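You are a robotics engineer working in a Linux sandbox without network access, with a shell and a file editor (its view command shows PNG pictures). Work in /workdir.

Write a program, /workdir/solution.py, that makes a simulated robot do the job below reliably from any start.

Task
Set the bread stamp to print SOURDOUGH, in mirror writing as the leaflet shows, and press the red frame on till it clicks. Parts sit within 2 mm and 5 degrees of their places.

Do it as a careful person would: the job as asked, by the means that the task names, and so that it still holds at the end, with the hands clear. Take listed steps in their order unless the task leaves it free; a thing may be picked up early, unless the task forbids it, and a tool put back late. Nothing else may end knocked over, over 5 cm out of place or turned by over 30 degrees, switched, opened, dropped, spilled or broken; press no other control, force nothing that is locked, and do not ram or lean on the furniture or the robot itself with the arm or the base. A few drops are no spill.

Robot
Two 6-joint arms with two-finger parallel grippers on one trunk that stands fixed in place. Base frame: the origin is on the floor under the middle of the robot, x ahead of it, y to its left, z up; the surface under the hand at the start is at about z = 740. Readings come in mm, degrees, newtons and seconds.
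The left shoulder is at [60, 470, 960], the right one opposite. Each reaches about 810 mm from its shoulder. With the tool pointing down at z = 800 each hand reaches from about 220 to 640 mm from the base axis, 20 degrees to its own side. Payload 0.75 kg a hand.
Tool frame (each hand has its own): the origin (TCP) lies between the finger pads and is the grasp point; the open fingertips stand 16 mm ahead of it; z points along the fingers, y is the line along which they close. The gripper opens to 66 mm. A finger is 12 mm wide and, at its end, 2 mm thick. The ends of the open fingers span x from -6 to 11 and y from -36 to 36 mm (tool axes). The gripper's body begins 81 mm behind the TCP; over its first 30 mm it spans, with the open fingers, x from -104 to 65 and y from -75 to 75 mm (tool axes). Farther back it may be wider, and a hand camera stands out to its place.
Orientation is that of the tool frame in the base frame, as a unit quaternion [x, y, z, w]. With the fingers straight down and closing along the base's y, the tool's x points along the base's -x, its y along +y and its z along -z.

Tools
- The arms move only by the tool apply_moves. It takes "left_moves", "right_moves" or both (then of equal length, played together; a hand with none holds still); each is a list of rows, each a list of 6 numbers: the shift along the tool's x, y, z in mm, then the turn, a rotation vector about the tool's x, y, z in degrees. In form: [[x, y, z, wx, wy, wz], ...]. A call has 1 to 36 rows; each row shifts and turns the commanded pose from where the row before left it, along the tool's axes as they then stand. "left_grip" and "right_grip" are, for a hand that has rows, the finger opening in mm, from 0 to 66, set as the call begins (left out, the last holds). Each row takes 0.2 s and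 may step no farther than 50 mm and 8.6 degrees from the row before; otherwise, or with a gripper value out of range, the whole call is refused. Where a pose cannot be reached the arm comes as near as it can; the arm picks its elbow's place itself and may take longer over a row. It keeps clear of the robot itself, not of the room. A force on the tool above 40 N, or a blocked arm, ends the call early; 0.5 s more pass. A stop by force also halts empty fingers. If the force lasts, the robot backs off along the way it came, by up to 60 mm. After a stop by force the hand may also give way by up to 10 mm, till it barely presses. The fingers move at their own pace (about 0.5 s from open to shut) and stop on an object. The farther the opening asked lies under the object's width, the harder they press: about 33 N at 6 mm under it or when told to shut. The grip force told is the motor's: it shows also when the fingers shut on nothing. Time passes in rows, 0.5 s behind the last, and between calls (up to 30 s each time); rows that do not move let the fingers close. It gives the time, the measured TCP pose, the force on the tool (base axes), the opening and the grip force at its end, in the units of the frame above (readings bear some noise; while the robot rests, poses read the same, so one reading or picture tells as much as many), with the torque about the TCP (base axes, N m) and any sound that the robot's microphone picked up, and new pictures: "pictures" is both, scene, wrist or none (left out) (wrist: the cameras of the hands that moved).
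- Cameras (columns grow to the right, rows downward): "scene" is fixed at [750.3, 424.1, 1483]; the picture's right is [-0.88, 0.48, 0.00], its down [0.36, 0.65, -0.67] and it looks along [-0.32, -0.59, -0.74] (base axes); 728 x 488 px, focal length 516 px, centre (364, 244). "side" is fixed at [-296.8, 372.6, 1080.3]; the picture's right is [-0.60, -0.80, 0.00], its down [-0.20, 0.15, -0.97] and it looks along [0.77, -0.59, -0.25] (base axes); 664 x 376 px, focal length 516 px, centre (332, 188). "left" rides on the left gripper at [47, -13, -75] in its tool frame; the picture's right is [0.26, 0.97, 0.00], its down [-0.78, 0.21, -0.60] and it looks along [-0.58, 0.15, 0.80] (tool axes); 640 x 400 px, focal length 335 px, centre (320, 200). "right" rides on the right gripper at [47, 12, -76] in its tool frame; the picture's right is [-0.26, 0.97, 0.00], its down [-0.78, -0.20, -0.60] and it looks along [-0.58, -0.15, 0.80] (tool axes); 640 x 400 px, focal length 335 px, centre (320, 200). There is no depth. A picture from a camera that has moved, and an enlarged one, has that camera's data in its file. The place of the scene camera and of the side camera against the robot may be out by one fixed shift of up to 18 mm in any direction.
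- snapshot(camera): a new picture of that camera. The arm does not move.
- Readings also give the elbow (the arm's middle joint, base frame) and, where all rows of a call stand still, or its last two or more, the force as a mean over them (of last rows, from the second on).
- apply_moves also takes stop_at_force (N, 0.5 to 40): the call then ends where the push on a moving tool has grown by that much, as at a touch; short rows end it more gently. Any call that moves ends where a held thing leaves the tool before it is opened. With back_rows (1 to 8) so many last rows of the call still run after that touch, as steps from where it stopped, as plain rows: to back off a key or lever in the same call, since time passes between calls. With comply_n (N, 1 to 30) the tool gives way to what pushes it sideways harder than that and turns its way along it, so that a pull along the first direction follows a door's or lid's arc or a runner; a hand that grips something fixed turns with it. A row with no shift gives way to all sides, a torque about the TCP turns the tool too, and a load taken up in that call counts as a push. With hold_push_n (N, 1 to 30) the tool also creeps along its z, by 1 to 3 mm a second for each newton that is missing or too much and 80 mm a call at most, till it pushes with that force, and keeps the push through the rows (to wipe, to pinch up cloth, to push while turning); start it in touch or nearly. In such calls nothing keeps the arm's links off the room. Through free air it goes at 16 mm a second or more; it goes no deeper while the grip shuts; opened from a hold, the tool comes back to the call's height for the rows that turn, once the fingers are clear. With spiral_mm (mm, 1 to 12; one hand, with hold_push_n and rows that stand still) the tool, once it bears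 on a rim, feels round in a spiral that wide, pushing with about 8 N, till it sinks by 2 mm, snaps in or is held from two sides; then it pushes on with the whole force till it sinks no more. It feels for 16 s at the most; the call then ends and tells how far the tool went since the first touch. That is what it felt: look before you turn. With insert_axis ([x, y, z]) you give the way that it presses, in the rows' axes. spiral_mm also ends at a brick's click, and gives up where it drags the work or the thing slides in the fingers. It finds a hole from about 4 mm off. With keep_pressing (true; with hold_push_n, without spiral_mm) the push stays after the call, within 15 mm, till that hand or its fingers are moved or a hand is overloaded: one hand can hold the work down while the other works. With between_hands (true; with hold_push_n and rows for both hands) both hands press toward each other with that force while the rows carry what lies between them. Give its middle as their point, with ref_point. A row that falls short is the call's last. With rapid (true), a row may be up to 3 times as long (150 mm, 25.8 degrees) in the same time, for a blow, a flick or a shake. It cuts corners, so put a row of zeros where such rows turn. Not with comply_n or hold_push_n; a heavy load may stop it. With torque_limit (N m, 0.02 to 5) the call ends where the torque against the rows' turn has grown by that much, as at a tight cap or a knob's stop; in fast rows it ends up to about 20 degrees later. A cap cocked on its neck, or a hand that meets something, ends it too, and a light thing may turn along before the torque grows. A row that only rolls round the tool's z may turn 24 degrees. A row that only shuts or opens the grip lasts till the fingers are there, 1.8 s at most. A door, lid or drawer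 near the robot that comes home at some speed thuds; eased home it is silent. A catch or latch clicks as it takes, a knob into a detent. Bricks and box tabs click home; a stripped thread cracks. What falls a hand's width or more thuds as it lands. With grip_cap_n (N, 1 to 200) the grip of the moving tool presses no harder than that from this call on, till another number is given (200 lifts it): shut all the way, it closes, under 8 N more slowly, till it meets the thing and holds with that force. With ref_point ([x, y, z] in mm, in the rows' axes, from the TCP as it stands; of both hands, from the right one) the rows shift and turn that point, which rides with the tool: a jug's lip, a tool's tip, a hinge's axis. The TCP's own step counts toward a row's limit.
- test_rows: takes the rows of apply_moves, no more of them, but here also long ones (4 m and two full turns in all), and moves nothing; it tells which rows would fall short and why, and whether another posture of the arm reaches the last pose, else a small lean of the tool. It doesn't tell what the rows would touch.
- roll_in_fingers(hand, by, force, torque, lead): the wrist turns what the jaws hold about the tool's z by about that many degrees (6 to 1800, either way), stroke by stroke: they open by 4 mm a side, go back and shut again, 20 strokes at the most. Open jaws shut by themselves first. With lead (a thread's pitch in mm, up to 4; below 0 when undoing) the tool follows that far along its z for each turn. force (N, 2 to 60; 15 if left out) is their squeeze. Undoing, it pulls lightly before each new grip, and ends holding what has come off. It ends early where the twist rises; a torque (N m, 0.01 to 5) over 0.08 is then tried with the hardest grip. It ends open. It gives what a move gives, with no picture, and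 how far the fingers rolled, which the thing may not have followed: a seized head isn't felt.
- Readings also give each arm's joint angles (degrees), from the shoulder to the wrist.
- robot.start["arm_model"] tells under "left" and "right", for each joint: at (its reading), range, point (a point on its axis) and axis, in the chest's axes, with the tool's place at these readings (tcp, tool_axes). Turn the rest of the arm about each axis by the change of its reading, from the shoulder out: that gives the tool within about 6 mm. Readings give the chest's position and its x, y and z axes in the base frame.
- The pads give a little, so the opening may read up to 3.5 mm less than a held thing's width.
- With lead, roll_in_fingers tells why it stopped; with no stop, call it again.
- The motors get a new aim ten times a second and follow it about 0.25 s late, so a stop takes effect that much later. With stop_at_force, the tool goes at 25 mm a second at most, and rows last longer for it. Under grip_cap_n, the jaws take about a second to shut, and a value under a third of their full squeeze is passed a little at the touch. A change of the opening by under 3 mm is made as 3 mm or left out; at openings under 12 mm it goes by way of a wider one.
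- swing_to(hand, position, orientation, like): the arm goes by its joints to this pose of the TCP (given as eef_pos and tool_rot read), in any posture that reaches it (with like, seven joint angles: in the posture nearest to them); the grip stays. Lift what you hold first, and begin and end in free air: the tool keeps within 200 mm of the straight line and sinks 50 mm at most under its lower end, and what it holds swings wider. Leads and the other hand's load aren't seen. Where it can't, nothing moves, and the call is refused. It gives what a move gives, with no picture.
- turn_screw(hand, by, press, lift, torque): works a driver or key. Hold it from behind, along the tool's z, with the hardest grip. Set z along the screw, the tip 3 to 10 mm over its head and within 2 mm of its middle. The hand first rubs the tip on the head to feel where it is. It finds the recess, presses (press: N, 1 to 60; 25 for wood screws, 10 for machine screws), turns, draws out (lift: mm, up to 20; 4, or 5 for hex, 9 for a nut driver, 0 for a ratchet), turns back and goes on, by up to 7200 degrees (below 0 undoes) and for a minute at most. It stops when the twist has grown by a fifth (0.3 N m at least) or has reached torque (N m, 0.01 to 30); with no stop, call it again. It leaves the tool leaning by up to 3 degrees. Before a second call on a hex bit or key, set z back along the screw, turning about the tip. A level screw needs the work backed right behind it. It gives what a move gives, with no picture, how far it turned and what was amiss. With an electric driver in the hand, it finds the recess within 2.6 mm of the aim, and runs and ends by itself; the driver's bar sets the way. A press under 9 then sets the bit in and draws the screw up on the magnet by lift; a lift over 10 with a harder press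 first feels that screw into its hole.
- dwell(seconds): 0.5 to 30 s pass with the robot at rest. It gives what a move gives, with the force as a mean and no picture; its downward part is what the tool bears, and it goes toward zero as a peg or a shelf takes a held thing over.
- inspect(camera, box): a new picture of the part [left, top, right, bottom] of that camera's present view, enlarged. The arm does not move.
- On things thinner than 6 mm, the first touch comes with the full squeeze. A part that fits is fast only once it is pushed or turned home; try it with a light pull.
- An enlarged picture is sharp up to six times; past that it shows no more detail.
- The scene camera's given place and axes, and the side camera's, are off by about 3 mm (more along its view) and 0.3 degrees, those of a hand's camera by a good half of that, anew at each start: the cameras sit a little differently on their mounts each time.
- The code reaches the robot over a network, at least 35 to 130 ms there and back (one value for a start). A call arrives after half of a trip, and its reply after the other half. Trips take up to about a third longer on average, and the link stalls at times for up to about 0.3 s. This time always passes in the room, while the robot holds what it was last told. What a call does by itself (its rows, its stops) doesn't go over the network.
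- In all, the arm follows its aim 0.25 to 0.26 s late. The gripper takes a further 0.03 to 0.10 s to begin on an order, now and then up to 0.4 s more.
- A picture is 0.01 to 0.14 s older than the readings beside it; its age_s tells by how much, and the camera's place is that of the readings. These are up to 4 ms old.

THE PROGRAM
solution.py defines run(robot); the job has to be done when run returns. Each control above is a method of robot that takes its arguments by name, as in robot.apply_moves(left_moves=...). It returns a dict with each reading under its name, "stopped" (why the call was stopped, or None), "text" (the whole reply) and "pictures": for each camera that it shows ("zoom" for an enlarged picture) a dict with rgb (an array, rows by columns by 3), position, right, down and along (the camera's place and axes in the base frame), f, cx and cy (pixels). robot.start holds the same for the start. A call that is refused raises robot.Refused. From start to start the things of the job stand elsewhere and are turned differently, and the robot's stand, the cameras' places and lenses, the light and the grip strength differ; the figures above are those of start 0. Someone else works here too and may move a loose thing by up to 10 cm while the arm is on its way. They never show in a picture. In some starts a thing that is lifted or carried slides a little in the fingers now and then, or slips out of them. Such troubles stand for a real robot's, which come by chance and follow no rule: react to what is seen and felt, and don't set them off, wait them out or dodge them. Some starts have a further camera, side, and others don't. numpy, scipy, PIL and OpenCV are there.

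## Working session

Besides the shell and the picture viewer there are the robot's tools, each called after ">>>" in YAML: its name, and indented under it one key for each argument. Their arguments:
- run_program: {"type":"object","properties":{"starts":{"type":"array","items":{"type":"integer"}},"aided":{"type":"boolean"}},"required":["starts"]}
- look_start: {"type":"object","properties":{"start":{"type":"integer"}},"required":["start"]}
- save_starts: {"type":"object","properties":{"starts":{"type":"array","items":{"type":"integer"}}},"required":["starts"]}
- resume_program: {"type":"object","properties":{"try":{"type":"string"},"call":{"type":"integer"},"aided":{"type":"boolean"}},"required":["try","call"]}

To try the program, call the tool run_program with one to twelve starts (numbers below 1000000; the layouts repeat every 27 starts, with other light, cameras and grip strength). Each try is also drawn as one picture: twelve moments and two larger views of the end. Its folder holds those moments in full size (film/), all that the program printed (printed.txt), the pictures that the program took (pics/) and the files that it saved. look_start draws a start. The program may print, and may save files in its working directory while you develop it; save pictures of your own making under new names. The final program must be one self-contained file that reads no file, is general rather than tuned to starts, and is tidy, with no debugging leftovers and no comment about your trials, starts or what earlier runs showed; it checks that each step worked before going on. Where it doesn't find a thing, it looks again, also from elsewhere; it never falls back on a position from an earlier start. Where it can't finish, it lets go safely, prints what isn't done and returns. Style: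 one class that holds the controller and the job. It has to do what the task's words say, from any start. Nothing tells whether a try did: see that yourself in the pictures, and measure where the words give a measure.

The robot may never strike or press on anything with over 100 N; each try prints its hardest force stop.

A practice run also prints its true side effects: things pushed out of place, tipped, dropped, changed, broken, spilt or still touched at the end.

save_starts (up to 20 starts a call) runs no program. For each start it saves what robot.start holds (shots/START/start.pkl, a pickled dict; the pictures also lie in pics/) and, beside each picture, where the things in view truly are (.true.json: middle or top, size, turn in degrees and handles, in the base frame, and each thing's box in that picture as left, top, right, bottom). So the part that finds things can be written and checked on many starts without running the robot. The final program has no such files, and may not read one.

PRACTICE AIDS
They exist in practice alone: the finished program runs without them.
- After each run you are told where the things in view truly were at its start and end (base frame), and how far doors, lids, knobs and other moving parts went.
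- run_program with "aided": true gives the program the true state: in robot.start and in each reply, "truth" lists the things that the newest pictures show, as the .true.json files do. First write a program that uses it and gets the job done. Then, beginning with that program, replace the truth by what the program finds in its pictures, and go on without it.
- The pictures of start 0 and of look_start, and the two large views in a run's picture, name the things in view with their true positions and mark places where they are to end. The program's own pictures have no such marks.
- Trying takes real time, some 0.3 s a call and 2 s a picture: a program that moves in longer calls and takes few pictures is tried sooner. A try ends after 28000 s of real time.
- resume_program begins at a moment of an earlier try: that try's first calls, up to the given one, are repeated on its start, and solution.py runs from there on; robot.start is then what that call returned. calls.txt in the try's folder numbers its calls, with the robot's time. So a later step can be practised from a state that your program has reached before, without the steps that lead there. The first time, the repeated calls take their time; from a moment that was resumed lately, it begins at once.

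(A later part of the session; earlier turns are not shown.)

```bash
cd /workdir && sed -n 1,330p src/h_class.py
```

```text
# ---------------------------------------------------------------- the controller and the job

class StampSetter:
    """A step that does not work raises RuntimeError; the job then goes on from what can be seen."""

    def __init__(self, robot):
        self.robot = robot
        self.clicked = False
        self.note(robot.start)
        chest = shift(*self.state["chest position"])
        self.shoulder = {hand: carry(chest, robot.start["arm_model"][hand]["point"][1]) for hand in HANDS}
        self.aim = {hand: self.reading[hand] for hand in HANDS}
        self.busy = set(HANDS)          # hands that are over the work
        # What the pictures have shown of each hand's true lean and height against its readings.
        self.tip = {hand: np.eye(4) for hand in HANDS}
        self.rise = {hand: 0.0 for hand in HANDS}
        self.camera = {hand: moved_view(inv(self.reading[hand]), robot.start["pictures"][hand]) for hand in HANDS}
        self.letters = []               # the loose ones
        self.spares = []                # the letters that the word does not need, as they first stood
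        self.unchecked = []             # those of them that a falling part may have hit
        self.block = self.frame = None
        self.seated = ""                # the letters in the block
        self.framed = False             # whether the frame lies round them
        self.upside_down = False        # whether the frame has been seen to be
        self.load = None                # the part in a hand
        self.missing = None             # a part that was not where it should be
        self.failures = []              # hands and grasps that have not worked for the part in question
        self.keep_out = np.full(MAP_SHAPE, TABLE_Z)

    # ------------------------------------------------------------ where the hands are

    def note(self, reply):
        self.state = reply
        self.clicked |= re.search("heard:.*(snap|click)", reply.get("text", "")) is not None
        self.reading = {hand: shift(*reply[hand + "_eef_pos"]) for hand in HANDS}
        for hand, pose in self.reading.items():
            pose[:3, :3] = Rotation.from_quat(reply[hand + "_tool_rot"]).as_matrix()

    def correction(self, hand, at):
        return shift(*at[:3, 3] + UP * self.rise[hand]) @ self.tip[hand] @ shift(*-at[:3, 3])

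    def pose(self, hand):
        return self.correction(hand, self.reading[hand]) @ self.reading[hand]

    def width(self, hand):
        return self.state[hand + "_width"]

    def holds(self, hand):
        return self.load is not None and self.load["hand"] == hand

    def joints_for(self, hand, pose):
        """The joint angles at which the tool truly has this pose."""
        read = inv(self.tip[hand]) @ pose
        read[:3, 3] = pose[:3, 3] - UP * self.rise[hand]
        return joint_angles(read, self.shoulder[hand])

    def levelling(self, hand, seen, height, trust=1.0):
        """The turn about the TCP and the rise that bring a part level, at this height above the table."""
        tcp = self.pose(hand)[:3, 3]
        axis = np.cross(seen[:3, 2], UP)
        upright = shift(*tcp) @ turn(*axis / max(norm(axis), 1e-9) * lean(seen) * trust) @ shift(*-tcp)
        return shift(z=(TABLE_Z + height - (upright @ seen)[2, 3]) * trust) @ upright

    def is_level(self, hand, seen, height, slack=28.0):
        """Whether a part lies level at this height, as far as a hand's own error lets it tell."""
        tool = self.pose(hand)
        return lean(seen) < 12 and abs((self.levelling(hand, seen, height) @ tool - tool)[2, 3]) < slack

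    def level(self, hand, seen, height, trust=1.0):
        """Learn a hand's error from a part that truly lies level at this height above the table.
        Gives the change that this makes to all that the hand sees from here."""
        tool, change = self.pose(hand), self.levelling(hand, seen, height, trust)
        self.tip[hand] = turn(*twist(change)[3:]) @ self.tip[hand]
        self.rise[hand] += (change @ tool - tool)[2, 3]
        return change

    # ------------------------------------------------------------ moving

    def play(self, hand, aims, grip=None, **options):
        """Send the motors' aim through these poses."""
        poses = [self.aim[hand]]
        for aim in aims:
            poses += between(poses[-1], aim)
        poses += poses[-1:] * SETTLING_ROWS
        rows = [twist(inv(before) @ after).tolist() for before, after in zip(poses, poses[1:])]
        if grip is not None:
            options[hand + "_grip"] = float(grip)
        for first in range(0, len(rows), 36):
            self.note(self.robot.apply_moves(**{hand + "_moves": rows[first:first + 36]}, **options))
            self.aim[hand] = poses[min(first + 36, len(rows))]
            if self.state["stopped"]:
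                self.aim[hand] = self.reading[hand]
                raise RuntimeError(f"the {hand} arm was stopped: {self.state['stopped']}")

    def anchor(self, hand):
        """Give the motors an aim that is known exactly; rows only ever change it, and their errors add up."""
        angles = joint_angles(self.reading[hand], self.shoulder[hand])
        aim = tool_pose(angles - lag(angles, 0), self.shoulder[hand])
        try:
            self.note(self.robot.swing_to(
                hand=hand, position=aim[:3, 3].tolist(), orientation=Rotation.from_matrix(aim[:3, :3]).as_quat().tolist(),
                like=list(self.state[hand + "_joint angles"])))
        except self.robot.Refused:
            return
        self.aim[hand] = aim

    def follow(self, hand, path, grip=None, **options):
        """Lead the joints along a path of angles, aiming ahead by what friction and weight hold back."""
        before, aims = joint_angles(self.reading[hand], self.shoulder[hand]), []
        for angles in path:
            aims.append(tool_pose(angles - lag(angles, np.clip((angles - before) / 0.1, -1, 1)), self.shoulder[hand]))
            before = angles
        self.play(hand, aims, grip, **options)

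    def move(self, hand, *goals, step=40.0, **options):
        """Take the tool through the goals in straight lines."""
        poses = [self.pose(hand)]
        for goal in goals:
            poses += between(poses[-1], goal, step, 7.0)
        self.follow(hand, [self.joints_for(hand, pose) for pose in poses[1:]], **options)

    def nudge(self, hand, *goals, step=4.0, **options):
        """A short and exact move, mostly up or down."""
        poses, path = [self.pose(hand)], [joint_angles(self.reading[hand], self.shoulder[hand])]
        for goal in goals:
            poses += between(poses[-1], goal, step, 7.0)
        for pose in poses[1:]:
            path.append(nudged(path[-1], tool_pose(self.joints_for(hand, pose), self.shoulder[hand]), self.shoulder[hand]))
        self.follow(hand, path[1:], **options)

    def wiggle(self, hand, radius):
        """Rub the load round in a shrinking circle with the wrist, keeping the push on it."""
        centre, aims = joint_angles(self.aim[hand], self.shoulder[hand]), []
        pitch = np.radians(centre[4])
        for k, size in enumerate(np.linspace(np.degrees(radius / HAND), 0, 15)):
            roll, nod = size * np.sin(k) / np.sin(pitch), size * np.cos(k)
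            aims.append(tool_pose(centre + (0, 0, 0, roll, nod, -roll * np.cos(pitch)), self.shoulder[hand]))
        self.play(hand, aims)

    def headroom(self, hand, tool):
        """How far the hand and its load pass over the work and the things round it."""
        points = [GRIPPER_BODY, np.array([[0, 0, 17]])]
        if self.holds(hand):
            points.append(carry(self.load["grip"], BOXES[kind_of(self.load)][0]))
        points = carry(tool, np.vstack(points))
        return (points[:, 2] - np.maximum(map_values(self.keep_out, points), TABLE_Z + STAMP_HEIGHT)).min()

    def travel(self, hand, goal, grip=None):
        """Rise clear of the work, swing over by the joints and come down at the goal."""
        for other in self.busy - {hand}:
            self.park(other)
        self.busy.add(hand)
        self.anchor(hand)
        start = self.pose(hand)
        ends = [shift(z=max(0.0, TRAVEL_Z - pose[2, 3])) @ pose for pose in (start, goal)]
        first, last = (self.joints_for(hand, pose) for pose in ends)
        path = [self.joints_for(hand, pose) for pose in between(start, ends[0], 35.0)]
        parts = np.linspace(0, 1, 121)
        poses = [tool_pose(first + (last - first) * part, self.shoulder[hand]) for part in parts]
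        heights = np.linspace(poses[0][2, 3], poses[-1][2, 3], len(parts))
        poses = [shift(z=height - pose[2, 3]) @ pose for pose, height in zip(poses, heights)]
        lifts = ndimage.maximum_filter1d([np.clip(20 - self.headroom(hand, pose), 0, 80) for pose in poses], 15)
        poses = [shift(z=lift) @ pose for pose, lift in zip(poses, lifts)]
        latest = poses[0]
        for pose, following in zip(poses[1:], poses[2:]):
            gap = twist(inv(latest) @ following)
            if norm(gap[:3]) > 40 or norm(gap[3:]) > 7.5:
                path.append(joint_angles(pose, self.shoulder[hand]))
                latest = pose
        path.append(last)
        path += [self.joints_for(hand, pose) for pose in between(ends[1], goal, 25.0)]
        self.follow(hand, path, grip)

    def park(self, hand):
        """Take a hand away to its own side."""
        others, self.busy = self.busy - {hand}, set()
        self.travel(hand, shift(*self.shoulder[hand] + (260, -0.1 * self.shoulder[hand][1], 60)) @ DOWN)
        self.busy = others

    def set_grip(self, hand, opening, **options):
        self.play(hand, [self.aim[hand]], opening, **options)

    # ------------------------------------------------------------ looking

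    def view(self, hand, points=None):
        """A picture from a hand's camera, enlarged round the given points."""
        if points is None:
            picture = self.robot.snapshot(camera=hand)["pictures"][hand]
        else:
            camera = moved_view(self.pose(hand), self.camera[hand])
            area = zoom_box(camera, project(camera, points)[0])
            picture = self.robot.inspect(camera=hand, box=area)["pictures"]["zoom"]
        view = moved_view(self.correction(hand, self.reading[hand]), picture)
        view["fingers"] = solids(self.pose(hand), finger_shapes(self.width(hand)), 1.5)
        view["clear"] = clear_mask(view, [carry(self.pose(hand), corners) for corners in self.in_view(hand)])
        return view

    def in_view(self, hand, opening=None):
        """The fingers and what they hold, as solids in the tool frame."""
        held = SHAPES[kind_of(self.load)] if self.holds(hand) else []
        return finger_shapes(opening or self.width(hand)) + [carry(self.load["grip"], corners) for corners in held]

    def vantages(self, hand, above, points, opening=None):
        """Three poses round a given one from which a hand sees much of some points, the best first."""
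        camera = {**self.camera[hand], "clear": clear_mask(self.camera[hand], self.in_view(hand, opening), 12)}
        offsets = np.array(list(itertools.product(range(-100, 101, 20), range(-100, 101, 20), (0, 30, 60))))
        poses = np.array([shift(*offset) @ above for offset in offsets])
        costs = strain(poses, self.shoulder[hand]) / 4 + norm(offsets) / 400
        costs -= [shows(moved_view(pose, camera), points, 55, 15).mean() for pose in poses]
        chosen = []
        for pose in poses[np.argsort(costs)[:np.isfinite(costs).sum()]]:
            if len(chosen) < 3 and all(norm((pose - other)[:3, 3]) > 55 for other in chosen):
                chosen += [pose] * bool(self.headroom(hand, pose) > 15)
        return chosen or [above]

    def outlooks(self, hand):
        """High poses from which a hand looks down on the table: (hand, pose, opening, map of what it sees)."""
        opening = None if self.holds(hand) else 66
        camera = {**self.camera[hand], "clear": clear_mask(self.camera[hand], self.in_view(hand, opening), 20)}
        points = table_grid(GLYPH_TOP, 4 * CELL)
        for x, y, angle in itertools.product(range(300, 561, 65), range(-480, 321, 80), range(0, 360, 30)):
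            pose = shift(x, y, TABLE_Z + 240) @ turn(z=angle) @ DOWN @ turn(y=22)
            if strain(pose, self.shoulder[hand]) < 0.2:
                yield hand, pose, opening, shows(moved_view(pose, camera), points, 45, 25)

    def look_around(self, near=None, most=14):
        """Look over the table, first near a place and where it has not been seen. Yields the hand,
        its picture and the share of the table that has been seen."""
        outlooks = [outlook for hand in HANDS for outlook in self.outlooks(hand)]
        points = table_grid(0.0, 4 * CELL)
        interest = np.where((points[..., 0] < 670) & (np.abs(points[..., 1] + 160) < 390), 1.0, 0.2)
        if near is not None:
            interest *= 0.002 + np.exp(-(norm(points[..., :2] - near[:2]) / 130) ** 4)
        whole = interest.sum()

        def worth(outlook):
            hand, pose, _, sees = outlook
            swing = np.abs(self.joints_for(hand, pose) - self.joints_for(hand, self.pose(hand))).max()
            return interest[sees].sum() / (1 + swing / 500 + 0.3 * (hand not in self.busy))

        for _ in range(most):
            hand, pose, opening, sees = outlooks.pop(np.argmax([worth(outlook) for outlook in outlooks]))
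            self.travel(hand, pose, opening)
            interest[sees] *= 0.05 if near is None else 0.2
            yield hand, self.scan(hand), 1 - interest.sum() / whole

    def scan(self, hand):
        """Take in the letters that a hand sees from where it is. Gives its picture."""
        view = self.view(hand)
        bare = ndimage.uniform_filter((bare_table(view) >= 0).astype(float), 17)
        guesses = [glyph_matches(view, shift(*spot), 8)[0] for spot in dark_spots(view) if map_values(bare, spot) > 0.4]
        change, fresh = np.eye(4), []
        for likeness, _, guess in sorted(guesses, key=lambda match: -match[0]):
            guess = change @ guess
            if likeness < 0.68:
                break
            found = read_letter(self.view(hand, carry(guess, GLYPH_BOX * 2)), guess, 4)
            if found and self.is_level(hand, found[1], 0.0, 14.0):
                step = self.level(hand, found[1], 0.0, 1 / (len(fresh) + 1))
                change = step @ change
                fresh = [{"name": name, "pose": step @ pose}
                         for name, pose in [(each["name"], each["pose"]) for each in fresh] + [found]]
        for letter in fresh:
            self.letters = [other for other in self.letters if not same_letter(letter, other)]
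        self.letters += [{"name": letter["name"], "pose": flat(letter["pose"])} for letter in fresh]
        return moved_view(change, view)

    def block_model(self, eye):
        return stamp_edges(eye, self.seated)

    def blockers(self):
        return solids(self.load_pose(), SHAPES[kind_of(self.load)], 1.5) if self.load else []

    def block_guesses(self, view):
        """Rough poses of the block, which keeps the way round that it had."""
        guesses = slab_guesses(view, "frame" if self.framed else "block", BLOCK[2], bool(self.seated))
        return [facing(guess, self.block["pose"]) if self.block else guess for guess in guesses]

    def find_slab(self, hand, view, name):
        """The block or the frame on the table, in a picture from high up, or None."""
        edges, height = (self.block_model, BLOCK[2]) if name == "block" else (frame_edges, 0.0)
        for guess in self.block_guesses(view) if name == "block" else slab_guesses(view, name, height):
            pose = locate_slab(view, edges, guess, (0, 0, 0), self.blockers())
            if pose is not None and self.is_level(hand, pose, height):
                return {"name": name, "pose": flat(self.levelling(hand, pose, height) @ pose, height)}
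        return None

    def find_fallen_frame(self, hand, view):
        """The frame, however it lies, in a picture from high up, or None. The block in the same picture
        tells how the two lie to each other."""
        for guess in red_bars(view):
            pose = locate_fallen_frame(view, guess, (0, 0, 0))
            if pose is None:
                continue
            block = locate_slab(view, self.block_model, self.block["pose"], (0, 0, 0), solids(pose, SHAPES["frame"], 1.5))
            if block is not None and self.is_level(hand, block, BLOCK[2]):
                change = self.level(hand, block, BLOCK[2])
                self.block["pose"], pose = flat(change @ block, BLOCK[2]), change @ pose
            self.debug("fallen", twist(pose), block is not None and twist(inv(self.block["pose"]) @ pose))
            return {"name": "frame", "pose": pose, "fallen": True}
        return None

    def loose(self, name):
        return [letter for letter in self.letters if letter["name"] == name]

    def seek(self, name, near=None):
        """Search till the block, the frame or one more of a letter has turned up."""
        known = len(self.loose(name))
        for hand, view, _ in self.look_around(near):
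            if name == "block" and (found := self.find_slab(hand, view, name)):
                self.block = found
            elif name == "frame" and (found := self.find_fallen_frame(hand, view)):
                self.frame = found
            elif len(self.loose(name)) <= known:
                continue
            return
        raise RuntimeError(f"the {name} cannot be found")

    def survey(self):
        views = []
        for hand, view, covered in self.look_around():
            views.append(view)
            self.block = self.block or self.find_slab(hand, view, "block")
            self.frame = self.frame or self.find_slab(hand, view, "frame")
            if covered > 0.85 and self.block and self.frame and all(
                    len(self.loose(name)) >= WORD.count(name) for name in WORD):
                break
        self.debug("survey", views)
        self.keep_out = keep_out_heights(views, self.parts())
```

```bash
cd /workdir && sed -n 330,800p src/h_class.py
```

```text
        self.keep_out = keep_out_heights(views, self.parts())
        self.spares = [dict(letter) for letter in self.letters if letter["name"] not in WORD]
        if self.block is None:
            raise RuntimeError("the block cannot be found")

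    # ------------------------------------------------------------ planning

    def parts(self, *but):
        """All known parts that are not in a hand, without the given ones."""
        seated = [{"name": name, "pose": self.block["pose"] @ pocket_pose(index)} for index, name in enumerate(self.seated)]
        return [part for part in self.letters + seated + [self.block, self.frame]
                if part and not any(part is other for other in but)]

    def crowding(self, tool, opening, parts, fingertips=True):
        """How tight a place is for the hand; endless where it would touch something."""
        fingers = np.vstack(finger_corners(FINGER_SHELL[fingertips | (FINGER_SHELL[:, 2] < -15)], opening))
        fingers, body = carry(tool, fingers), carry(tool, GRIPPER_BODY)
        floors = [map_values(self.keep_out, points) for points in (fingers, body)]
        floors[1] = np.where(body[:, 0] < PLATFORM_X, PLATFORM_Z, floors[1])
        room = min(distance_to(fingers, parts).min(), np.where(floors[0] > TABLE_Z, fingers[:, 2] - floors[0], 99).min(),
                   0.4 * distance_to(body, parts).min(), 0.4 * (body[:, 2] - floors[1]).min())
        return 2 * max(0.0, 1 - room / 10) ** 2 if room > 1.5 else np.inf

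    def reach_costs(self, hand, poses, grasps):
        """The strain of taking parts at these poses with these grasps, from above."""
        tools = np.asarray(poses)[:, None] @ grasps
        return np.maximum(strain(tools, self.shoulder[hand]), strain(shift(z=HOVER) @ tools, self.shoulder[hand]))

    def misgivings(self, hand, grasp):
        """What speaks against a grasp, since ones like it have failed."""
        return sum(0.25 * np.exp(-(norm(twist(inv(grasp) @ other)) / 15) ** 2)
                   for failed, other in self.failures if failed == hand)

    def plan(self, part, grasps, places, place_costs, fitting):
        """The best hand, grasp and place to take a part to, as (cost, hand, grasp, place)."""
        grasps, grasp_costs = grasps
        others = self.parts(part)
        takings = [(cost + self.misgivings(hand, grasp), hand, grasp) for hand in HANDS
                   for cost, grasp in zip(self.reach_costs(hand, [part["pose"]], grasps)[0] + grasp_costs, grasps)]
        best = np.inf, None, None, None
        for cost, hand, grasp in sorted(takings, key=lambda taking: taking[0]):
            if cost + min(place_costs, default=np.inf) >= best[0]:
                break
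            opening = opening_for(part, grasp)
            costs = cost + self.reach_costs(hand, places, grasp[None])[:, 0] + place_costs
            if costs.min() < best[0]:
                costs += self.crowding(part["pose"] @ grasp, opening, others)
            for k in np.argsort(costs)[:12]:
                if costs[k] < best[0]:
                    costs[k] += self.crowding(places[k] @ grasp, opening, others, not fitting)
                if costs[k] < best[0]:
                    best = costs[k], hand, grasp, places[k]
        return best

    def free_places(self, part):
        """Poses on bare table with room all round a part."""
        spots = table_grid(0.0, 6 * CELL).reshape(-1, 3)
        spots = spots[(spots[:, 0] > 285) & (spots[:, 0] < 600) & (np.abs(spots[:, 1] + 130) < 400)]
        places = np.array([shift(*spot) @ turn(z=angle) for spot in spots for angle in range(0, 360, 30)])
        outline = shell(BOXES[kind_of(part)][0] * (1, 1, 0), 24 if kind_of(part) == "letter" else 40)
        points = outline @ np.swapaxes(places[:, :3, :3], 1, 2) + places[:, None, :3, 3]
        taken = CELL * ndimage.distance_transform_edt(self.keep_out == TABLE_Z)
        room = np.minimum(distance_to(points, self.parts(part)), map_values(taken, points)).min(1)
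        room = np.minimum(room, points[..., 0].min(1) - 245)
        return places[room > 28], 0.5 * np.clip(1 - room[room > 28] / 60, 0, 1)

    def plan_relay(self, part, grasps, goals):
        """A move to a free place from which a part can be taken to a goal with ease."""
        grasps, grasp_costs = grasps
        places, costs = self.free_places(part)
        onward = np.min([self.reach_costs(hand, places, grasps) + self.reach_costs(hand, goals, grasps).min(0) + grasp_costs
                         for hand in HANDS], axis=(0, 2))
        costs = costs + onward + norm(places[:, :2, 3] - goals[0][:2, 3]) / 1500
        good = costs < costs.min(initial=np.inf) + 1.0
        return self.plan(part, MOVING[kind_of(part)], places[good], costs[good], False)

    def bring(self, parts, grasps, goals, fit):
        """Fit one of these parts at one of the goals, or first move it to where that can be done."""
        plans = [(self.plan(part, grasps, goals, np.zeros(len(goals)), True), part, fit) for part in parts]
        if min(plan[0][0] for plan in plans) > RELAY_COST:
            for part in parts:
                cost, *move = self.plan_relay(part, grasps, goals)
                plans.append(((cost + RELAY_COST, *move), part, self.put_down))
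        (cost, hand, grasp, place), part, finish = min(plans, key=lambda plan: plan[0][0])
        if hand is None:
            self.lose(part)
            raise RuntimeError(f"no way found to take the {kind_of(part)}")
        self.failures.append((hand, grasp))
        self.take(hand, part, grasp)
        finish(hand, place)
        self.failures = [] if finish == fit else self.failures[:-1]

    # ------------------------------------------------------------ taking and leaving

    def forget(self, part):
        self.letters = [other for other in self.letters if other is not part]
        self.frame = None if part is self.frame else self.frame

    def lose(self, part):
        self.forget(part)
        self.missing = part

    def sight(self, hand, part, rough):
        """Look closely at a loose part and bring its pose up to date."""
        guess, name, fallen = part["pose"], part["name"], "fallen" in part
        if name == "frame":
            view, pivot = self.view(hand), carry(inv(guess), self.pose(hand)[:3, 3]) * (1, 0, 0)
            pose, score, _ = fit_part([view], frame_edges, guess, pivot, (3, 1 + 2 * fallen), (4, 1.5, 0.8))
            if rough or score < 0.5:
                pose = locate_fallen_frame(view, guess, pivot) if fallen else locate_slab(view, frame_edges, guess, pivot)
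        else:
            span = 24 if rough else 6
            view = self.view(hand, carry(guess, box((-14 - span, 14 + span), (-14 - span, 14 + span), (0, GLYPH_TOP))))
            pose = (read_letter(view, guess, span, name) or (None, None))[1]
        if pose is None or not (fallen or self.is_level(hand, pose, 0.0)):
            self.lose(part)
            raise RuntimeError(f"the {name} is not where it was")
        if not fallen:
            pose = flat(self.level(hand, pose, 0.0) @ pose)
        part["pose"] = pose = facing(pose, guess) if name in SYMMETRIC else pose
        if norm(twist(inv(guess) @ pose)[3:]) > 15:
            raise RuntimeError(f"the {name} has been turned")

    def take(self, hand, part, grasp):
        def tool_at(height):
            return part["pose"] @ shift(z=height) @ grasp

        above = tool_at(HOVER * (1 + grasp[2, 2])) @ shift(z=-HOVER)
        if part is self.frame:
            above = self.vantages(hand, above, carry(part["pose"], FRAME_TOP[:, :3]), opening_for(part, grasp))[0]
        self.travel(hand, above, opening_for(part, grasp))
        self.sight(hand, part, True)
        self.move(hand, tool_at(HOVER - 10), tool_at(22), step=15)
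        self.sight(hand, part, False)
        if norm((inv(part["pose"]) @ (self.pose(hand) - tool_at(0)))[:2, 3]) > 5:
            self.move(hand, tool_at(17), step=6)
        self.nudge(hand, tool_at(14), tool_at(0), step=5)
        if (np.abs((inv(tool_at(0)) @ self.pose(hand))[:3, 3]) > (2.0, 2.0, 1.8)).any():
            self.nudge(hand, tool_at(0))
        self.set_grip(hand, 0)
        if not -6 < self.width(hand) - span_of(part, grasp) < 2:
            self.let_go(hand, opening_for(part, grasp))
            raise RuntimeError(f"the fingers did not close well on the {part['name']}")
        self.forget(part)
        self.load = {"name": part["name"], "hand": hand, "grip": inv(self.pose(hand)) @ part["pose"]}
        self.load["grip"][1, 3] = inv(grasp)[1, 3]
        self.move(hand, shift(z=30) @ self.pose(hand), step=10)
        self.check_load()

    def load_pose(self):
        return self.pose(self.load["hand"]) @ self.load["grip"]

    def check_load(self):
        if self.width(self.load["hand"]) < 6:
            self.missing, self.load = {"name": self.load["name"], "pose": self.load_pose()}, None
            self.unchecked = list(self.spares)
            raise RuntimeError(f"the {self.missing['name']} is not in the fingers")

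    def sight_load(self, view):
        """Bring up to date how the carried part sits in the fingers. Tells whether it could be made out."""
        guess, name = self.load_pose(), self.load["name"]
        stamp = solids(self.block["pose"], stamp_shapes(len(self.seated)), 1.0)
        if name == "frame":
            pivot = inv(self.load["grip"])[:3, 3] * (1, 0, 0)
            pose, score, _ = fit_part([view], frame_edges, guess, pivot, (4, 3), (5, 2, 0.8), stamp)
            self.debug("frame in hand", round(score, 2))
        else:
            pose, score = fit_letter(view, name, guess, (3, 2.5), (2.5, 1.0, 0.5), stamp)
            if score < 0.65 and (found := read_letter(view, guess, 9, name)):
                pose, score = facing(found[1], guess) if name in SYMMETRIC else found[1], 1.0
        if score > 0.45:
            self.load["grip"] = inv(self.pose(self.load["hand"])) @ pose
        return score > 0.45

    def let_go(self, hand, opening=None):
        """Take the push off, open, and draw the fingers off the part and up."""
        off = 20 * (self.load_pose()[:3, 2] if self.load else UP)
        self.move(hand, self.pose(hand))
        self.load = None
        self.set_grip(hand, opening or self.width(hand) + 13)
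        self.move(hand, shift(*off) @ self.pose(hand), shift(*off[:2], HOVER) @ self.pose(hand), step=12)

    def put_down(self, hand, place):
        part = {"name": self.load["name"], "pose": place}
        self.travel(hand, shift(z=35) @ place @ inv(self.load["grip"]))
        self.check_load()
        self.sight_load(self.view(hand, None if part["name"] == "frame" else carry(self.load_pose(), GLYPH_BOX * 2)))
        goal = place @ inv(self.load["grip"])
        self.move(hand, shift(z=10) @ goal, step=12)
        self.nudge(hand, shift(z=-5) @ goal)
        self.let_go(hand)
        if part["name"] == "frame":
            self.frame = part
        else:
            self.letters.append(part)

    def put_aside(self):
        """Put the carried part on a free place nearby."""
        hand, grasp = self.load["hand"], inv(self.load["grip"])
        places, costs = self.free_places(self.load)
        costs += self.reach_costs(hand, places, grasp[None])[:, 0] + norm((places - self.pose(hand))[:, :2, 3]) / 300
        for place in places[np.argsort(costs)[:np.isfinite(costs).sum()]]:
            if self.crowding(place @ grasp, self.width(hand) + 13, self.parts()) < 1:
                return self.put_down(hand, place)
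        raise RuntimeError(f"no free place for the {self.load['name']}")

    # ------------------------------------------------------------ putting the stamp together

    def sight_block(self, hand, view, along, guess=None):
        """Bring the block's pose up to date from a close picture of it round a place along its length.
        Gives the edge samples that were looked for, with how well each was found."""
        pose = self.block["pose"] if guess is None else guess
        blockers = self.blockers() + (solids(pose, SHAPES["frame"], 1.5) if self.framed else [])
        pose, score, samples = fit_part([view], self.block_model, pose, (along, 0, 0), (5, 1.5), (6, 2, 0.6), blockers)
        self.debug("block", round(score, 2), len(samples))
        if score < 0.45 or len(samples) < 30 or not self.is_level(hand, pose, BLOCK[2]):
            self.missing = self.block
            raise RuntimeError("the block cannot be made out")
        self.block["pose"] = flat(self.level(hand, pose, BLOCK[2]) @ pose, BLOCK[2])
        return samples

    def approach_block(self, hand, vantages, along, opening=None):
        """Go to the block and find it anew, from one of these poses."""
        for vantage in vantages:
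            self.travel(hand, vantage, opening)
            view = self.view(hand)
            if self.load:
                self.check_load()
                self.sight_load(view)
            for guess in [self.block["pose"]] + self.block_guesses(view):
                pose = locate_slab(view, self.block_model, guess, (along, 0, 0), self.blockers())
                if pose is not None and self.is_level(hand, pose, BLOCK[2]):
                    self.sight_block(hand, view, along, pose)
                    return
        self.missing = self.block
        raise RuntimeError("the block is not where it was")

    def insert(self, hand, goal):
        """Lower the carried part to its seat on the block, looking and correcting on the way."""
        seat = inv(self.block["pose"]) @ goal
        is_frame = self.load["name"] == "frame"
        entry = BODY[2] - POCKET_DEPTH if is_frame else POCKET_DEPTH
        half_x, half_y = WINDOW if is_frame else FOOT[:2]
        corners = box((-half_x, half_x), (-half_y, half_y), (0,))

        def tool_at(height):
            return self.block["pose"] @ shift(z=height) @ seat @ inv(self.load["grip"])

        def look():
            """How high the part's corners are over the seat, and how far the worst lies beside it."""
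            self.check_load()
            around = np.vstack([carry(self.load_pose(), GLYPH_BOX * 1.4),
                                carry(self.block["pose"] @ seat, box((-35, 35), (-30, 30), (8, 8)))])
            view = self.view(hand, None if is_frame else around)
            if not self.sight_load(view):
                raise RuntimeError(f"the {self.load['name']} cannot be made out in the fingers")
            self.sight_block(hand, view, seat[0, 3])
            off = carry(inv(self.block["pose"] @ seat) @ self.load_pose(), corners) - corners
            self.debug("off", twist(inv(self.block["pose"] @ seat) @ self.load_pose()))
            return off[:, 2].mean(), np.abs(off[:, :2]).max()

        stretch = range(-90, 91, 15) if is_frame else seat[0, 3] + np.arange(-10, 51, 10)
        landmarks = carry(self.block["pose"], box(stretch, range(-30, 31, 15), (0, 15)))
        self.approach_block(hand, self.vantages(hand, tool_at(entry + 55), landmarks), seat[0, 3])
        if not np.isfinite(strain(tool_at(0), self.shoulder[hand])):
            raise RuntimeError(f"the place of the {self.load['name']} is out of reach")
        while norm((tool_at(0) - self.pose(hand))[:2, 3]) > 55:
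            self.move(hand, between(self.pose(hand), tool_at(entry + 40), 55)[0])
            look()
        self.move(hand, tool_at(entry + 35), tool_at(entry + 26), step=15)
        look()
        self.move(hand, tool_at(entry + 10), step=6)
        pushes = rubs = 0
        for _ in range(16):
            height, miss = look()
            if height < 2.0 + 1.5 * is_frame:
                return
            if height > entry + 16 or pushes > 3:
                break
            if height < entry - 1.9:
                if pushes:
                    self.debug("wiggle")
                    self.wiggle(hand, 4.0)
                self.nudge(hand, tool_at(-2), step=2.5)
                pushes += 1
            elif miss < 1.2 and height > entry + 0.5:
                self.nudge(hand, tool_at(entry - 4), step=2.5)
                rubs = 0
            elif miss < 1.7 and height < entry + 0.5 and rubs < 2:
                if rubs:
                    self.nudge(hand, tool_at(entry - 6), step=2.5)
                self.debug("wiggle")
                self.wiggle(hand, 7.0)
                rubs += 1
            elif miss < 4.5:
                self.nudge(hand, tool_at(entry + 3))
            else:
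                self.move(hand, tool_at(entry + 8), step=6)
        raise RuntimeError(f"the {self.load['name']} would not go into its place")

    def set_letter(self, hand, goal):
        index = len(self.seated)
        self.insert(hand, goal)
        self.let_go(hand)
        self.seated += WORD[index]
        around = carry(self.block["pose"], box(pocket_x(index) + np.array([-45, 45]), (-32, 32), (0, 18)))
        samples = self.sight_block(hand, self.view(hand, around), pocket_x(index))
        self.debug("seated", letter_scores(samples))
        if letter_scores(samples)[index] < 0.4:
            self.seated, self.missing = WORD[:index], {"name": WORD[index], "pose": goal}
            raise RuntimeError(f"the {WORD[index]} does not sit in its pocket")

    def next_letter(self):
        name = WORD[len(self.seated)]
        if not self.loose(name):
            self.seek(name)
        goal = self.block["pose"] @ pocket_pose(len(self.seated))
        self.bring(self.loose(name), FITTING["letter"], [goal, goal @ turn(z=180)][:1 + (name in SYMMETRIC)], self.set_letter)

    def lay_frame(self, hand, goal):
        self.sight_load(self.view(hand))
        end = carry(facing(self.load_pose(), self.pose(hand)), box((-FRAME[0] - 5, -65), (-27, 27), (0, FRAME[2])))
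        self.upside_down = shows_underside(self.view(hand, end), self.load_pose())
        if self.upside_down:
            raise RuntimeError("the frame is upside down")
        self.clicked = False
        self.insert(hand, goal)
        self.let_go(hand)
        self.framed = True

    def turn_over(self, hand, place):
        """Stand the frame on its edge, and tip it on over with the fingertips."""
        self.put_down(hand, place)
        self.lose(self.frame)
        self.upside_down = False
        over = shift(*place[:3, 3] + UP * (FRAME[1] + 2))
        pushes = np.array([over @ turn(z=heading(place) + spin) @ DOWN for spin in range(0, 360, 30)])
        push = pushes[np.argmin(strain(pushes, self.shoulder[hand]))]
        self.travel(hand, shift(*-28 * place[:3, 2]) @ push, 0)
        self.move(hand, shift(*20 * place[:3, 2]) @ push, shift(z=HOVER) @ push, step=6)

    def fetch_frame(self):
        if self.frame is None:
            self.seek("frame")
        if self.upside_down:
            places = [place @ stand for place in self.free_places(self.frame)[0] for stand in ON_EDGE]
            self.bring([self.frame], TURNING, places, self.turn_over)
        else:
            self.bring([self.frame], FITTING["frame"], [self.block["pose"], self.block["pose"] @ turn(z=180)], self.lay_frame)

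    def press_frame(self):
        """Push the frame home with a fingertip on each of its rails."""
        touches, costs = PRESSES
        costs = [costs + self.reach_costs(hand, [self.block["pose"]], touches)[0] + 0.2 * (hand not in self.busy)
                 for hand in HANDS]
        side, choice = np.unravel_index(np.argmin(costs), np.shape(costs))
        hand, touch = HANDS[side], touches[choice]
        vantages = [shift(z=HOVER + extra) @ self.block["pose"] @ touch for extra in (0, 50)]
        self.approach_block(hand, vantages, 0, WINDOW[1] + FRAME[1] - 2)
        self.move(hand, shift(z=HOVER - 10) @ self.block["pose"] @ touch, shift(z=20) @ self.block["pose"] @ touch, step=12)
        for _ in range(3):
            self.sight_block(hand, self.view(hand), 0)
            goal = self.block["pose"] @ touch
            if abs((inv(goal) @ self.pose(hand))[1, 3]) < 2.5:
                break
            self.nudge(hand, shift(z=16) @ goal)
        self.nudge(hand, shift(z=10) @ goal, shift(z=-4) @ goal)
        self.debug("touch", (inv(goal) @ self.pose(hand))[:3, 3])
        for force in (25, 30, 30):
            if not self.clicked:
                self.note(self.robot.apply_moves(**{hand + "_moves": [[0.0] * 6] * 6}, hold_push_n=force,
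                                                 insert_axis=(-self.pose(hand)[2, :3]).tolist()))
                self.debug("pressed", force, (inv(goal) @ self.pose(hand))[:3, 3], self.state[hand + "_mean force"])
        self.withdraw(hand)
        if not self.clicked:
            raise RuntimeError("the frame has not clicked")

    def put_back(self):
        """Look at a spare letter, and take it back to its place if it has been knocked away."""
        spare = self.unchecked.pop()
        name, place = spare["name"], spare["pose"]
        self.letters = [letter for letter in self.letters if letter["name"] != name]
        self.seek(name, place[:3, 3])
        off = twist(inv(place) @ self.loose(name)[0]["pose"])
        self.debug("spare", name, off)
        if (norm(off[:2]) > 30 or abs(off[5]) > 18) and distance_to(place[:3, 3], [self.block]) > 25:
            self.unchecked.append(spare)
            self.bring(self.loose(name), MOVING["letter"], [place], self.put_down)

    # ------------------------------------------------------------ the job

    def withdraw(self, hand):
        self.anchor(hand)
        self.move(hand, shift(z=np.clip(TRAVEL_Z - self.pose(hand)[2, 3], 0, HOVER)) @ self.pose(hand), step=12)

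    def step(self):
        """Do the next thing that is to be done."""
        if self.block is None:
            self.survey()
        elif self.missing:
            part, self.missing = self.missing, None
            self.seek(part["name"], part["pose"][:3, 3])
        elif self.load:
            self.check_load()
            self.put_aside()
        elif self.seated != WORD:
            self.next_letter()
        elif not self.framed:
            self.fetch_frame()
        elif not self.clicked:
            self.press_frame()
        else:
            self.put_back()

    def work(self):
        setbacks = 0
        for _ in range(MOST_STEPS):
            if self.framed and self.clicked and not self.unchecked or setbacks > MOST_SETBACKS:
                break
            try:
                self.step()
            except (RuntimeError, self.robot.Refused) as trouble:
                print("Setback:", trouble)
                setbacks += 1
        self.finish()

    def finish(self):
        for action in [self.put_aside] * bool(self.load) + [lambda: self.park(HANDS[0]), lambda: self.park(HANDS[1])]:
            try:
                action()
            except (RuntimeError, self.robot.Refused) as trouble:
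                print("Setback:", trouble)
        if self.seated != WORD:
            print(f"Not done: the letters {WORD[len(self.seated):]} are not set, and the frame is not on.")
        elif not (self.framed and self.clicked):
            print("Not done: the letters are set, but the frame has not clicked home.")
        else:
            print(f"Done: the stamp prints {WORD}, and the frame has clicked home.")
```

```bash
cd /workdir && cat src/a_geom.py src/b_parts.py src/g_plan.py src/e_arm.py
```

```text
import itertools
import re

import cv2
import numpy as np
from scipy import ndimage
from scipy.spatial import ConvexHull
from scipy.spatial.transform import Rotation


# ---------------------------------------------------------------- poses (4 x 4, mm and degrees)

def shift(x=0.0, y=0.0, z=0.0):
    pose = np.eye(4)
    pose[:3, 3] = x, y, z
    return pose


def turn(x=0.0, y=0.0, z=0.0):
    """The turn by a rotation vector."""
    pose = np.eye(4)
    pose[:3, :3] = Rotation.from_rotvec([x, y, z], degrees=True).as_matrix()
    return pose


def inv(pose):
    return np.linalg.inv(pose)


def carry(pose, points):
    return np.asarray(points, float) @ pose[:3, :3].T + pose[:3, 3]


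def twist(pose):
    """Shift and rotation vector of a pose, as six numbers."""
    return np.r_[pose[:3, 3], Rotation.from_matrix(pose[:3, :3]).as_rotvec(degrees=True)]


def untwist(six):
    return shift(*six[:3]) @ turn(*six[3:])


def heading(pose):
    return np.degrees(np.arctan2(pose[1, 0], pose[0, 0]))


def lean(pose):
    return np.degrees(np.arccos(np.clip(pose[2, 2], -1, 1)))


def facing(pose, other):
    """A pose, or the same after half a turn if that is nearer to another's heading."""
    return pose if pose[:3, 0] @ other[:3, 0] >= 0 else pose @ turn(z=180)


def wrap(angle, period=360.0):
    return (angle + period / 2) % period - period / 2


def norm(vectors):
    return np.linalg.norm(vectors, axis=-1)


def box(x, y, z):
    """Corners of the box with these (low, high) extents."""
    return np.array(list(itertools.product(x, y, z)), float)


def planes(corners):
    """Face planes of the convex solid round some corners."""
    return np.unique(ConvexHull(corners).equations.round(6), axis=0)


def hidden(points, eye, solid, margin=0.0):
    """Which points a convex solid, grown by a margin, hides from the eye."""
    near = points @ solid[:, :3].T + solid[:, 3] - margin
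    far = solid[:, :3] @ eye + solid[:, 3] - margin
    cut = near / np.where(np.abs(near - far) < 1e-9, 1e-9, near - far)
    enter = np.where((near > 0) & (far <= 0), cut, 0.0).max(axis=1)
    leave = np.where((near <= 0) & (far > 0), cut, 1.0).min(axis=1)
    return (enter < leave) & ~((near > 0) & (far > 0)).any(axis=1)


# ---------------------------------------------------------------- the parts (mm)

WORD = "SOURDOUGH"
TABLE_Z = 740.0

# A letter: origin under the middle of its foot, y toward the top of the glyph.
FOOT = (8.5, 13.0, 7.5)             # half length, half width, height
BODY = (8.5, 9.5, 23.5)
BEVEL = 0.8
GLYPH_TOP = 26.5
STROKE = 2.4
GLYPHS = {                          # middle lines of the mirrored strokes
    "S": [[(-5.1, 4.2), (-2.6, 6.6), (2.6, 6.6), (5.1, 4.2), (5.1, 2.2), (2.6, 0.3), (-2.6, -0.3), (-5.1, -2.2),
           (-5.1, -4.2), (-2.6, -6.6), (2.6, -6.6), (5.1, -4.2)]],
    "O": [[(2.0, 6.6), (5.1, 3.3), (5.1, -3.3), (2.0, -6.6), (-2.0, -6.6), (-5.1, -3.3), (-5.1, 3.3), (-2.0, 6.6),
           (2.0, 6.6)]],
    "U": [[(5.1, 6.6), (5.1, -3.3), (2.0, -6.6), (-2.0, -6.6), (-5.1, -3.3), (-5.1, 6.6)]],
    "R": [[(5.1, -6.6), (5.1, 6.6), (-2.6, 6.6), (-5.1, 4.6), (-5.1, 1.8), (-2.6, -0.2), (5.1, -0.2)],
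          [(-0.5, -0.2), (-5.1, -6.6)]],
    "D": [[(5.1, 6.6), (-1.0, 6.6), (-5.1, 2.6), (-5.1, -2.6), (-1.0, -6.6), (5.1, -6.6), (5.1, 6.6)]],
    "G": [[(-5.1, 4.0), (-2.0, 6.6), (2.0, 6.6), (5.1, 3.3), (5.1, -3.3), (2.0, -6.6), (-2.6, -6.6), (-5.1, -4.0),
           (-5.1, -0.6), (-0.5, -0.6)]],
    "H": [[(5.1, 6.6), (5.1, -6.6)], [(-5.1, 6.6), (-5.1, -6.6)], [(-5.1, 0.0), (5.1, 0.0)]],
    "E": [[(-5.1, 6.6), (5.1, 6.6), (5.1, -6.6), (-5.1, -6.6)], [(5.1, 0.0), (-3.0, 0.0)]],
    "Y": [[(5.1, 6.6), (0.0, 0.0), (-5.1, 6.6)], [(0.0, 0.0), (0.0, -6.6)]],
}
SYMMETRIC = "SOH"                   # the same after half a turn

# The stamp block: origin in the middle of its top face, x toward the word's first letter.
BLOCK = (115.0, 27.0, 30.0)
BLOCK_CORNER = 8.3
PITCH = 21.0
MOUTH = (9.93, 14.43)               # half sizes of a pocket at the top of its chamfer
CHAMFER = 1.18
POCKET_DEPTH = 7.8
PIN = (104.5, 2.9, 6.2)             # place along x, radius, height

# The frame: origin in the middle of its underside.
FRAME = (113.5, 22.0, 9.6)
FRAME_CORNER = 6.2
WINDOW = (94.0, 10.3)
WINDOW_CHAMFER = 1.2
HOLE = 3.2
STAMP_HEIGHT = BLOCK[2] - POCKET_DEPTH + GLYPH_TOP


def flat(pose, height=0.0):
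    """The level pose at a height above the table that is nearest to a pose."""
    return shift(pose[0, 3], pose[1, 3], TABLE_Z + height) @ turn(z=heading(pose))

# ---------------------------------------------------------------- grasps and room for the hand

PAD = 11.0                          # the middle of the pads' hold, along the tool's z
HOVER = 55.0
RELAY_COST = 0.7
MOST_STEPS, MOST_SETBACKS = 60, 12
PLATFORM_X, PLATFORM_Z = 190.0, 836.0       # the robot's own deck


def grasp_pose(lowest, spin, tilt, along=0.0):
    """A tool pose in a part's frame, with the fingertips' lowest corner at a given height."""
    height = lowest + 6 * np.cos(np.radians(tilt)) + 5.5 * abs(np.sin(np.radians(tilt)))
    return shift(along, 0, height) @ turn(z=spin) @ DOWN @ turn(y=tilt) @ shift(z=-PAD)


def grasp_set(lowest, *families):
    """Grasps for all the (spins, tilts, places) given, with how unwelcome each is: leaning, askew or off the middle."""
    choices = [choice for family in families for choice in itertools.product(*family)]
    costs = [0.5 * (tilt / 30) ** 2 + (wrap(spin, 90) / 25) ** 2 + (place / 90) ** 2 for spin, tilt, place in choices]
    return np.array([grasp_pose(lowest, *choice) for choice in choices]), np.array(costs)


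ASKEW = [quarter + off for quarter in range(0, 360, 90) for off in (-24, -12, 0, 12, 24)]
END_BAR = (FRAME[0] + WINDOW[0]) / 2
# For each kind of part: the grasps that it can be fitted with, and those that will do to move it.
FITTING = {"letter": grasp_set(11.5, ((0, 180), range(-30, 31, 5), [0])),
           "frame": grasp_set(2.5, ((0, 180), range(-25, 1, 5), range(-15, 16, 15)))}
MOVING = {"letter": grasp_set(11.5, (ASKEW, range(-49, 50, 7), [0])),
          "frame": grasp_set(2.5, ((0, 180), range(-42, 43, 7), range(-90, 91, 18)),
                             ((90, 270), range(-35, 36, 7), (-END_BAR, END_BAR)))}
# The frame is turned over by an end, which the hand takes at a slant and swings across till it stands on its edge.
TURNING = grasp_set(2.5, ((90, 270), [38], (-END_BAR, END_BAR)))
ON_EDGE = [shift(0, side * FRAME[1], FRAME[1]) @ turn(x=side * 92) for side in (-1, 1)]
PRESSES = grasp_set(FRAME[2] + 1, ((0, 180), range(-25, 11, 5), [0]))
BOXES = {
    "letter": [FOOT_BOX, box((-BODY[0], BODY[0]), (-BODY[1], BODY[1]), (0, GLYPH_TOP))],
    "block": [box((-BLOCK[0], BLOCK[0]), (-BLOCK[1], BLOCK[1]), (-BLOCK[2], 0)),
              box((-PIN[0] - 3, PIN[0] + 3), (-3, 3), (0, PIN[2]))],
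    "frame": [box((-FRAME[0], FRAME[0]), (-FRAME[1], FRAME[1]), (0, FRAME[2]))],
}
SHAPES = {                          # what a carried part hides
    "letter": BOXES["letter"],
    "frame": [box(*bar, (0, FRAME[2])) * (side, side, 1) for side in (-1, 1)
              for bar in [((-FRAME[0], FRAME[0]), (WINDOW[1], FRAME[1])), ((WINDOW[0], FRAME[0]), (-FRAME[1], FRAME[1]))]],
}


def stamp_shapes(count):
    """The block and the row of so many letters in it."""
    row = box((pocket_x(count - 1) - BODY[0], pocket_x(0) + BODY[0]), (-BODY[1], BODY[1]), (0, GLYPH_TOP - POCKET_DEPTH))
    return BOXES["block"][:1] + [row] * (count > 0)


def kind_of(part):
    return "letter" if part["name"] in GLYPHS else part["name"]


def shell(corners, step):
    """Points along all the lines between some corners."""
    lines = [np.linspace(a, b, int(norm(b - a) / step) + 2) for a, b in itertools.combinations(corners, 2)]
    return np.unique((np.vstack(lines) * 2 / step).round(), axis=0) * step / 2


GRIPPER_BODY = np.vstack([shell(box((-104, 65), (-75, 75), (-81, -81)), 16), shell(box((-104, 65), (-75, 75), (-170, -170)), 40),
                          shell(box((30, 65), (-32, 32), (-68, -68)), 16)])
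FINGER_SHELL = np.vstack([shell(FINGER, 4), KNUCKLE])


def distance_to(points, parts):
    """How far each point is from the nearest of some parts."""
    nearest = np.full(points.shape[:-1], 200.0)
    for part in parts:
        local = carry(inv(part["pose"]), points)
        for corners in BOXES[kind_of(part)]:
            beyond = np.maximum(corners.min(0) - local, local - corners.max(0))
            nearest = np.minimum(nearest, norm(np.maximum(beyond, 0)) + np.minimum(beyond.max(-1), 0))
    return nearest


def span_of(part, grasp):
    """How wide a part is between the fingers."""
    if part["name"] == "frame" and abs(grasp[0, 1]) > 0.9:
        return FRAME[0] - WINDOW[0]
    return np.ptp(BOXES[kind_of(part)][-1] @ grasp[:3, 1])


def opening_for(part, grasp):
    return span_of(part, grasp) + 13


def keep_out_heights(views, parts):
    """Heights over the table map that the hand must stay above, for all but the job's own parts.
    Whatever is not bare table is taken to rise steeply from its edge, as the leaflet does."""
    seen = np.array([bare_table(view) for view in views])
    points = table_grid(5.0)
    bare = (seen > 0).any(0)
    unknown = ~bare & (distance_to(points, parts) > 24) & (points[..., 0] > 262)
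    unknown &= (seen < 0).any(0) | (points[..., 0] > 640)
    unknown = ndimage.binary_opening(unknown, np.ones((4, 4)))
    heights = np.where(ndimage.binary_dilation(unknown), 22 + 2.2 * CELL * ndimage.distance_transform_edt(unknown), 0)
    wall = ((seen < 0).any(0) & ~bare).sum(0) > 2 * bare.sum(0) + 5
    heights[:, :max(np.flatnonzero(wall[:40]), default=15) + 1] = 1000
    return TABLE_Z + heights


def same_letter(one, other):
    """Whether two sightings from different places are of the same letter."""
    apart = norm(one["pose"][:2, 3] - other["pose"][:2, 3])
    turned = abs(wrap(heading(one["pose"]) - heading(other["pose"]), 180 if one["name"] in SYMMETRIC else 360))
    return apart < 8 or (one["name"] == other["name"] and apart < 45 and turned < 14)

# ---------------------------------------------------------------- the arm and its gripper

UPPER_ARM, FOREARM, HAND = 305.9, 300.0, 199.7
DOWN = turn(y=180)
# Joints: yaw, shoulder (from upright), elbow, forearm roll, wrist pitch, wrist spin.
JOINT_LOW = np.array([-120.0, -60.0, 14.0, -150.0, 15.0, -170.0])
JOINT_HIGH = np.array([120.0, 79.0, 150.0, 150.0, 122.0, 170.0])
JOINT_EASE = np.array([20.0, 12.0, 25.0, 50.0, 22.0, 15.0])      # a joint nearer to its end than this is strained

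# Corners of a finger in the tool frame; y counts outward from its pad.
FINGER = np.array([(-5, 0, 17), (6, 0, 17), (-5, 2, 17), (6, 2, 17), (15.4, 0, -35), (19, 19, -37), (-20, 0, -62),
                   (-20, 19, -62)], float)
KNUCKLE = np.array([(15.4, 5, -35), (19, 19, -37), (24, 5, -43), (24, 26, -43), (24, 5, -58), (24, 26, -58),
                    (-17, 5, -46), (-17, 26, -58)], float)


def tool_pose(joints, shoulder):
    yaw, lift, bend, roll, pitch, spin = joints
    return (shift(*shoulder) @ turn(z=yaw) @ turn(y=lift) @ shift(z=UPPER_ARM) @ turn(y=bend) @ shift(z=FOREARM)
            @ turn(z=roll) @ turn(y=pitch) @ turn(z=spin) @ shift(z=HAND))


def lag(angles, ways):
    """How far the joints come to rest from their aims, by weight and by friction against their ways."""
    load = np.sin(np.radians(angles[1]))
    sag = np.array([0.0, 0.33 + 1.2 * load, 0.55, 0.0, 0.0, 0.0])
    return sag - ways * np.array([0.22, 0.36 + 0.58 * load, 0.4, 0.2, 0.1, 0.3])


def joint_angles(poses, shoulder):
    """Joint angles for one tool pose or many; out of reach, the elbow comes out straight."""
    x, y, z = np.moveaxis(poses[..., :3, 3] - HAND * poses[..., :3, 2] - shoulder, -1, 0)
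    yaw, out = np.arctan2(y, x), np.hypot(x, y)
    bend = np.arccos(np.clip((out ** 2 + z ** 2 - UPPER_ARM ** 2 - FOREARM ** 2) / (2 * UPPER_ARM * FOREARM), -1, 1))
    lift = np.arctan2(out, z) - np.arctan2(FOREARM * np.sin(bend), UPPER_ARM + FOREARM * np.cos(bend))
    level, slope = np.sin(lift + bend), np.cos(lift + bend)
    forearm = np.stack([np.cos(yaw) * slope, np.sin(yaw) * slope, -level, -np.sin(yaw), np.cos(yaw), 0 * yaw,
                        np.cos(yaw) * level, np.sin(yaw) * level, slope], -1)
    wrist = forearm.reshape(*yaw.shape, 3, 3) @ poses[..., :3, :3]
    roll = np.arctan2(wrist[..., 1, 2], wrist[..., 0, 2])
    spin = np.arctan2(wrist[..., 2, 1], -wrist[..., 2, 0])
    return np.degrees(np.stack([yaw, lift, bend, roll, np.arccos(np.clip(wrist[..., 2, 2], -1, 1)), spin], -1))


def nudged(angles, goal, shoulder):
    """Joint angles that take the fingertips to the place and heading of a nearby pose while the two
    stickiest joints, yaw and elbow, stay as they are. The tool leans a little for it."""
    def miss(trial):
        pose = tool_pose(trial, shoulder)
        return np.r_[carry(pose, 22 * UP) - carry(goal, 22 * UP), twist(pose @ inv(goal))[5]]

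    ways = np.eye(6)[[1, 3, 4, 5]]
    for _ in range(2):
        slopes = np.array([miss(angles + 0.1 * way) - miss(angles) for way in ways]).T / 0.1
        angles = angles - np.linalg.lstsq(slopes, miss(angles), rcond=1e-3)[0] @ ways
    return angles


def between(start, end, step=45.0, angle=8.0):
    """Poses along the straight way from start to end, without start."""
    way = end[:3, 3] - start[:3, 3]
    spin = twist(inv(start) @ end)[3:]
    count = max(1, int(np.ceil(max(norm(way) / step, norm(spin) / angle))))
    return [shift(*way * part) @ start @ turn(*spin * part) for part in np.arange(1, count + 1) / count]


def finger_corners(corners, width):
    return [(corners + (0, width / 2, 0)) * (1, side, 1) for side in (-1, 1)]


def finger_shapes(width):
    return finger_corners(FINGER, width) + finger_corners(KNUCKLE, width)


def solids(pose, shapes, margin):
    """Convex solids, given by their corners in a pose's frame, as things that block the view."""
    return [(planes(carry(pose, corners)), margin) for corners in shapes]


HANDS = ("left", "right")
TRAVEL_Z = TABLE_Z + 110
SETTLING_ROWS = 2


def strain(poses, shoulder):
    """How awkward poses are for an arm; endless where it cannot take them."""
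    angles = joint_angles(poses, shoulder)
    room = np.minimum(angles - JOINT_LOW, JOINT_HIGH - angles)
    return np.where((room > 0).all(-1), (np.clip(1 - room / JOINT_EASE, 0, 1) ** 2).sum(-1), np.inf)
```

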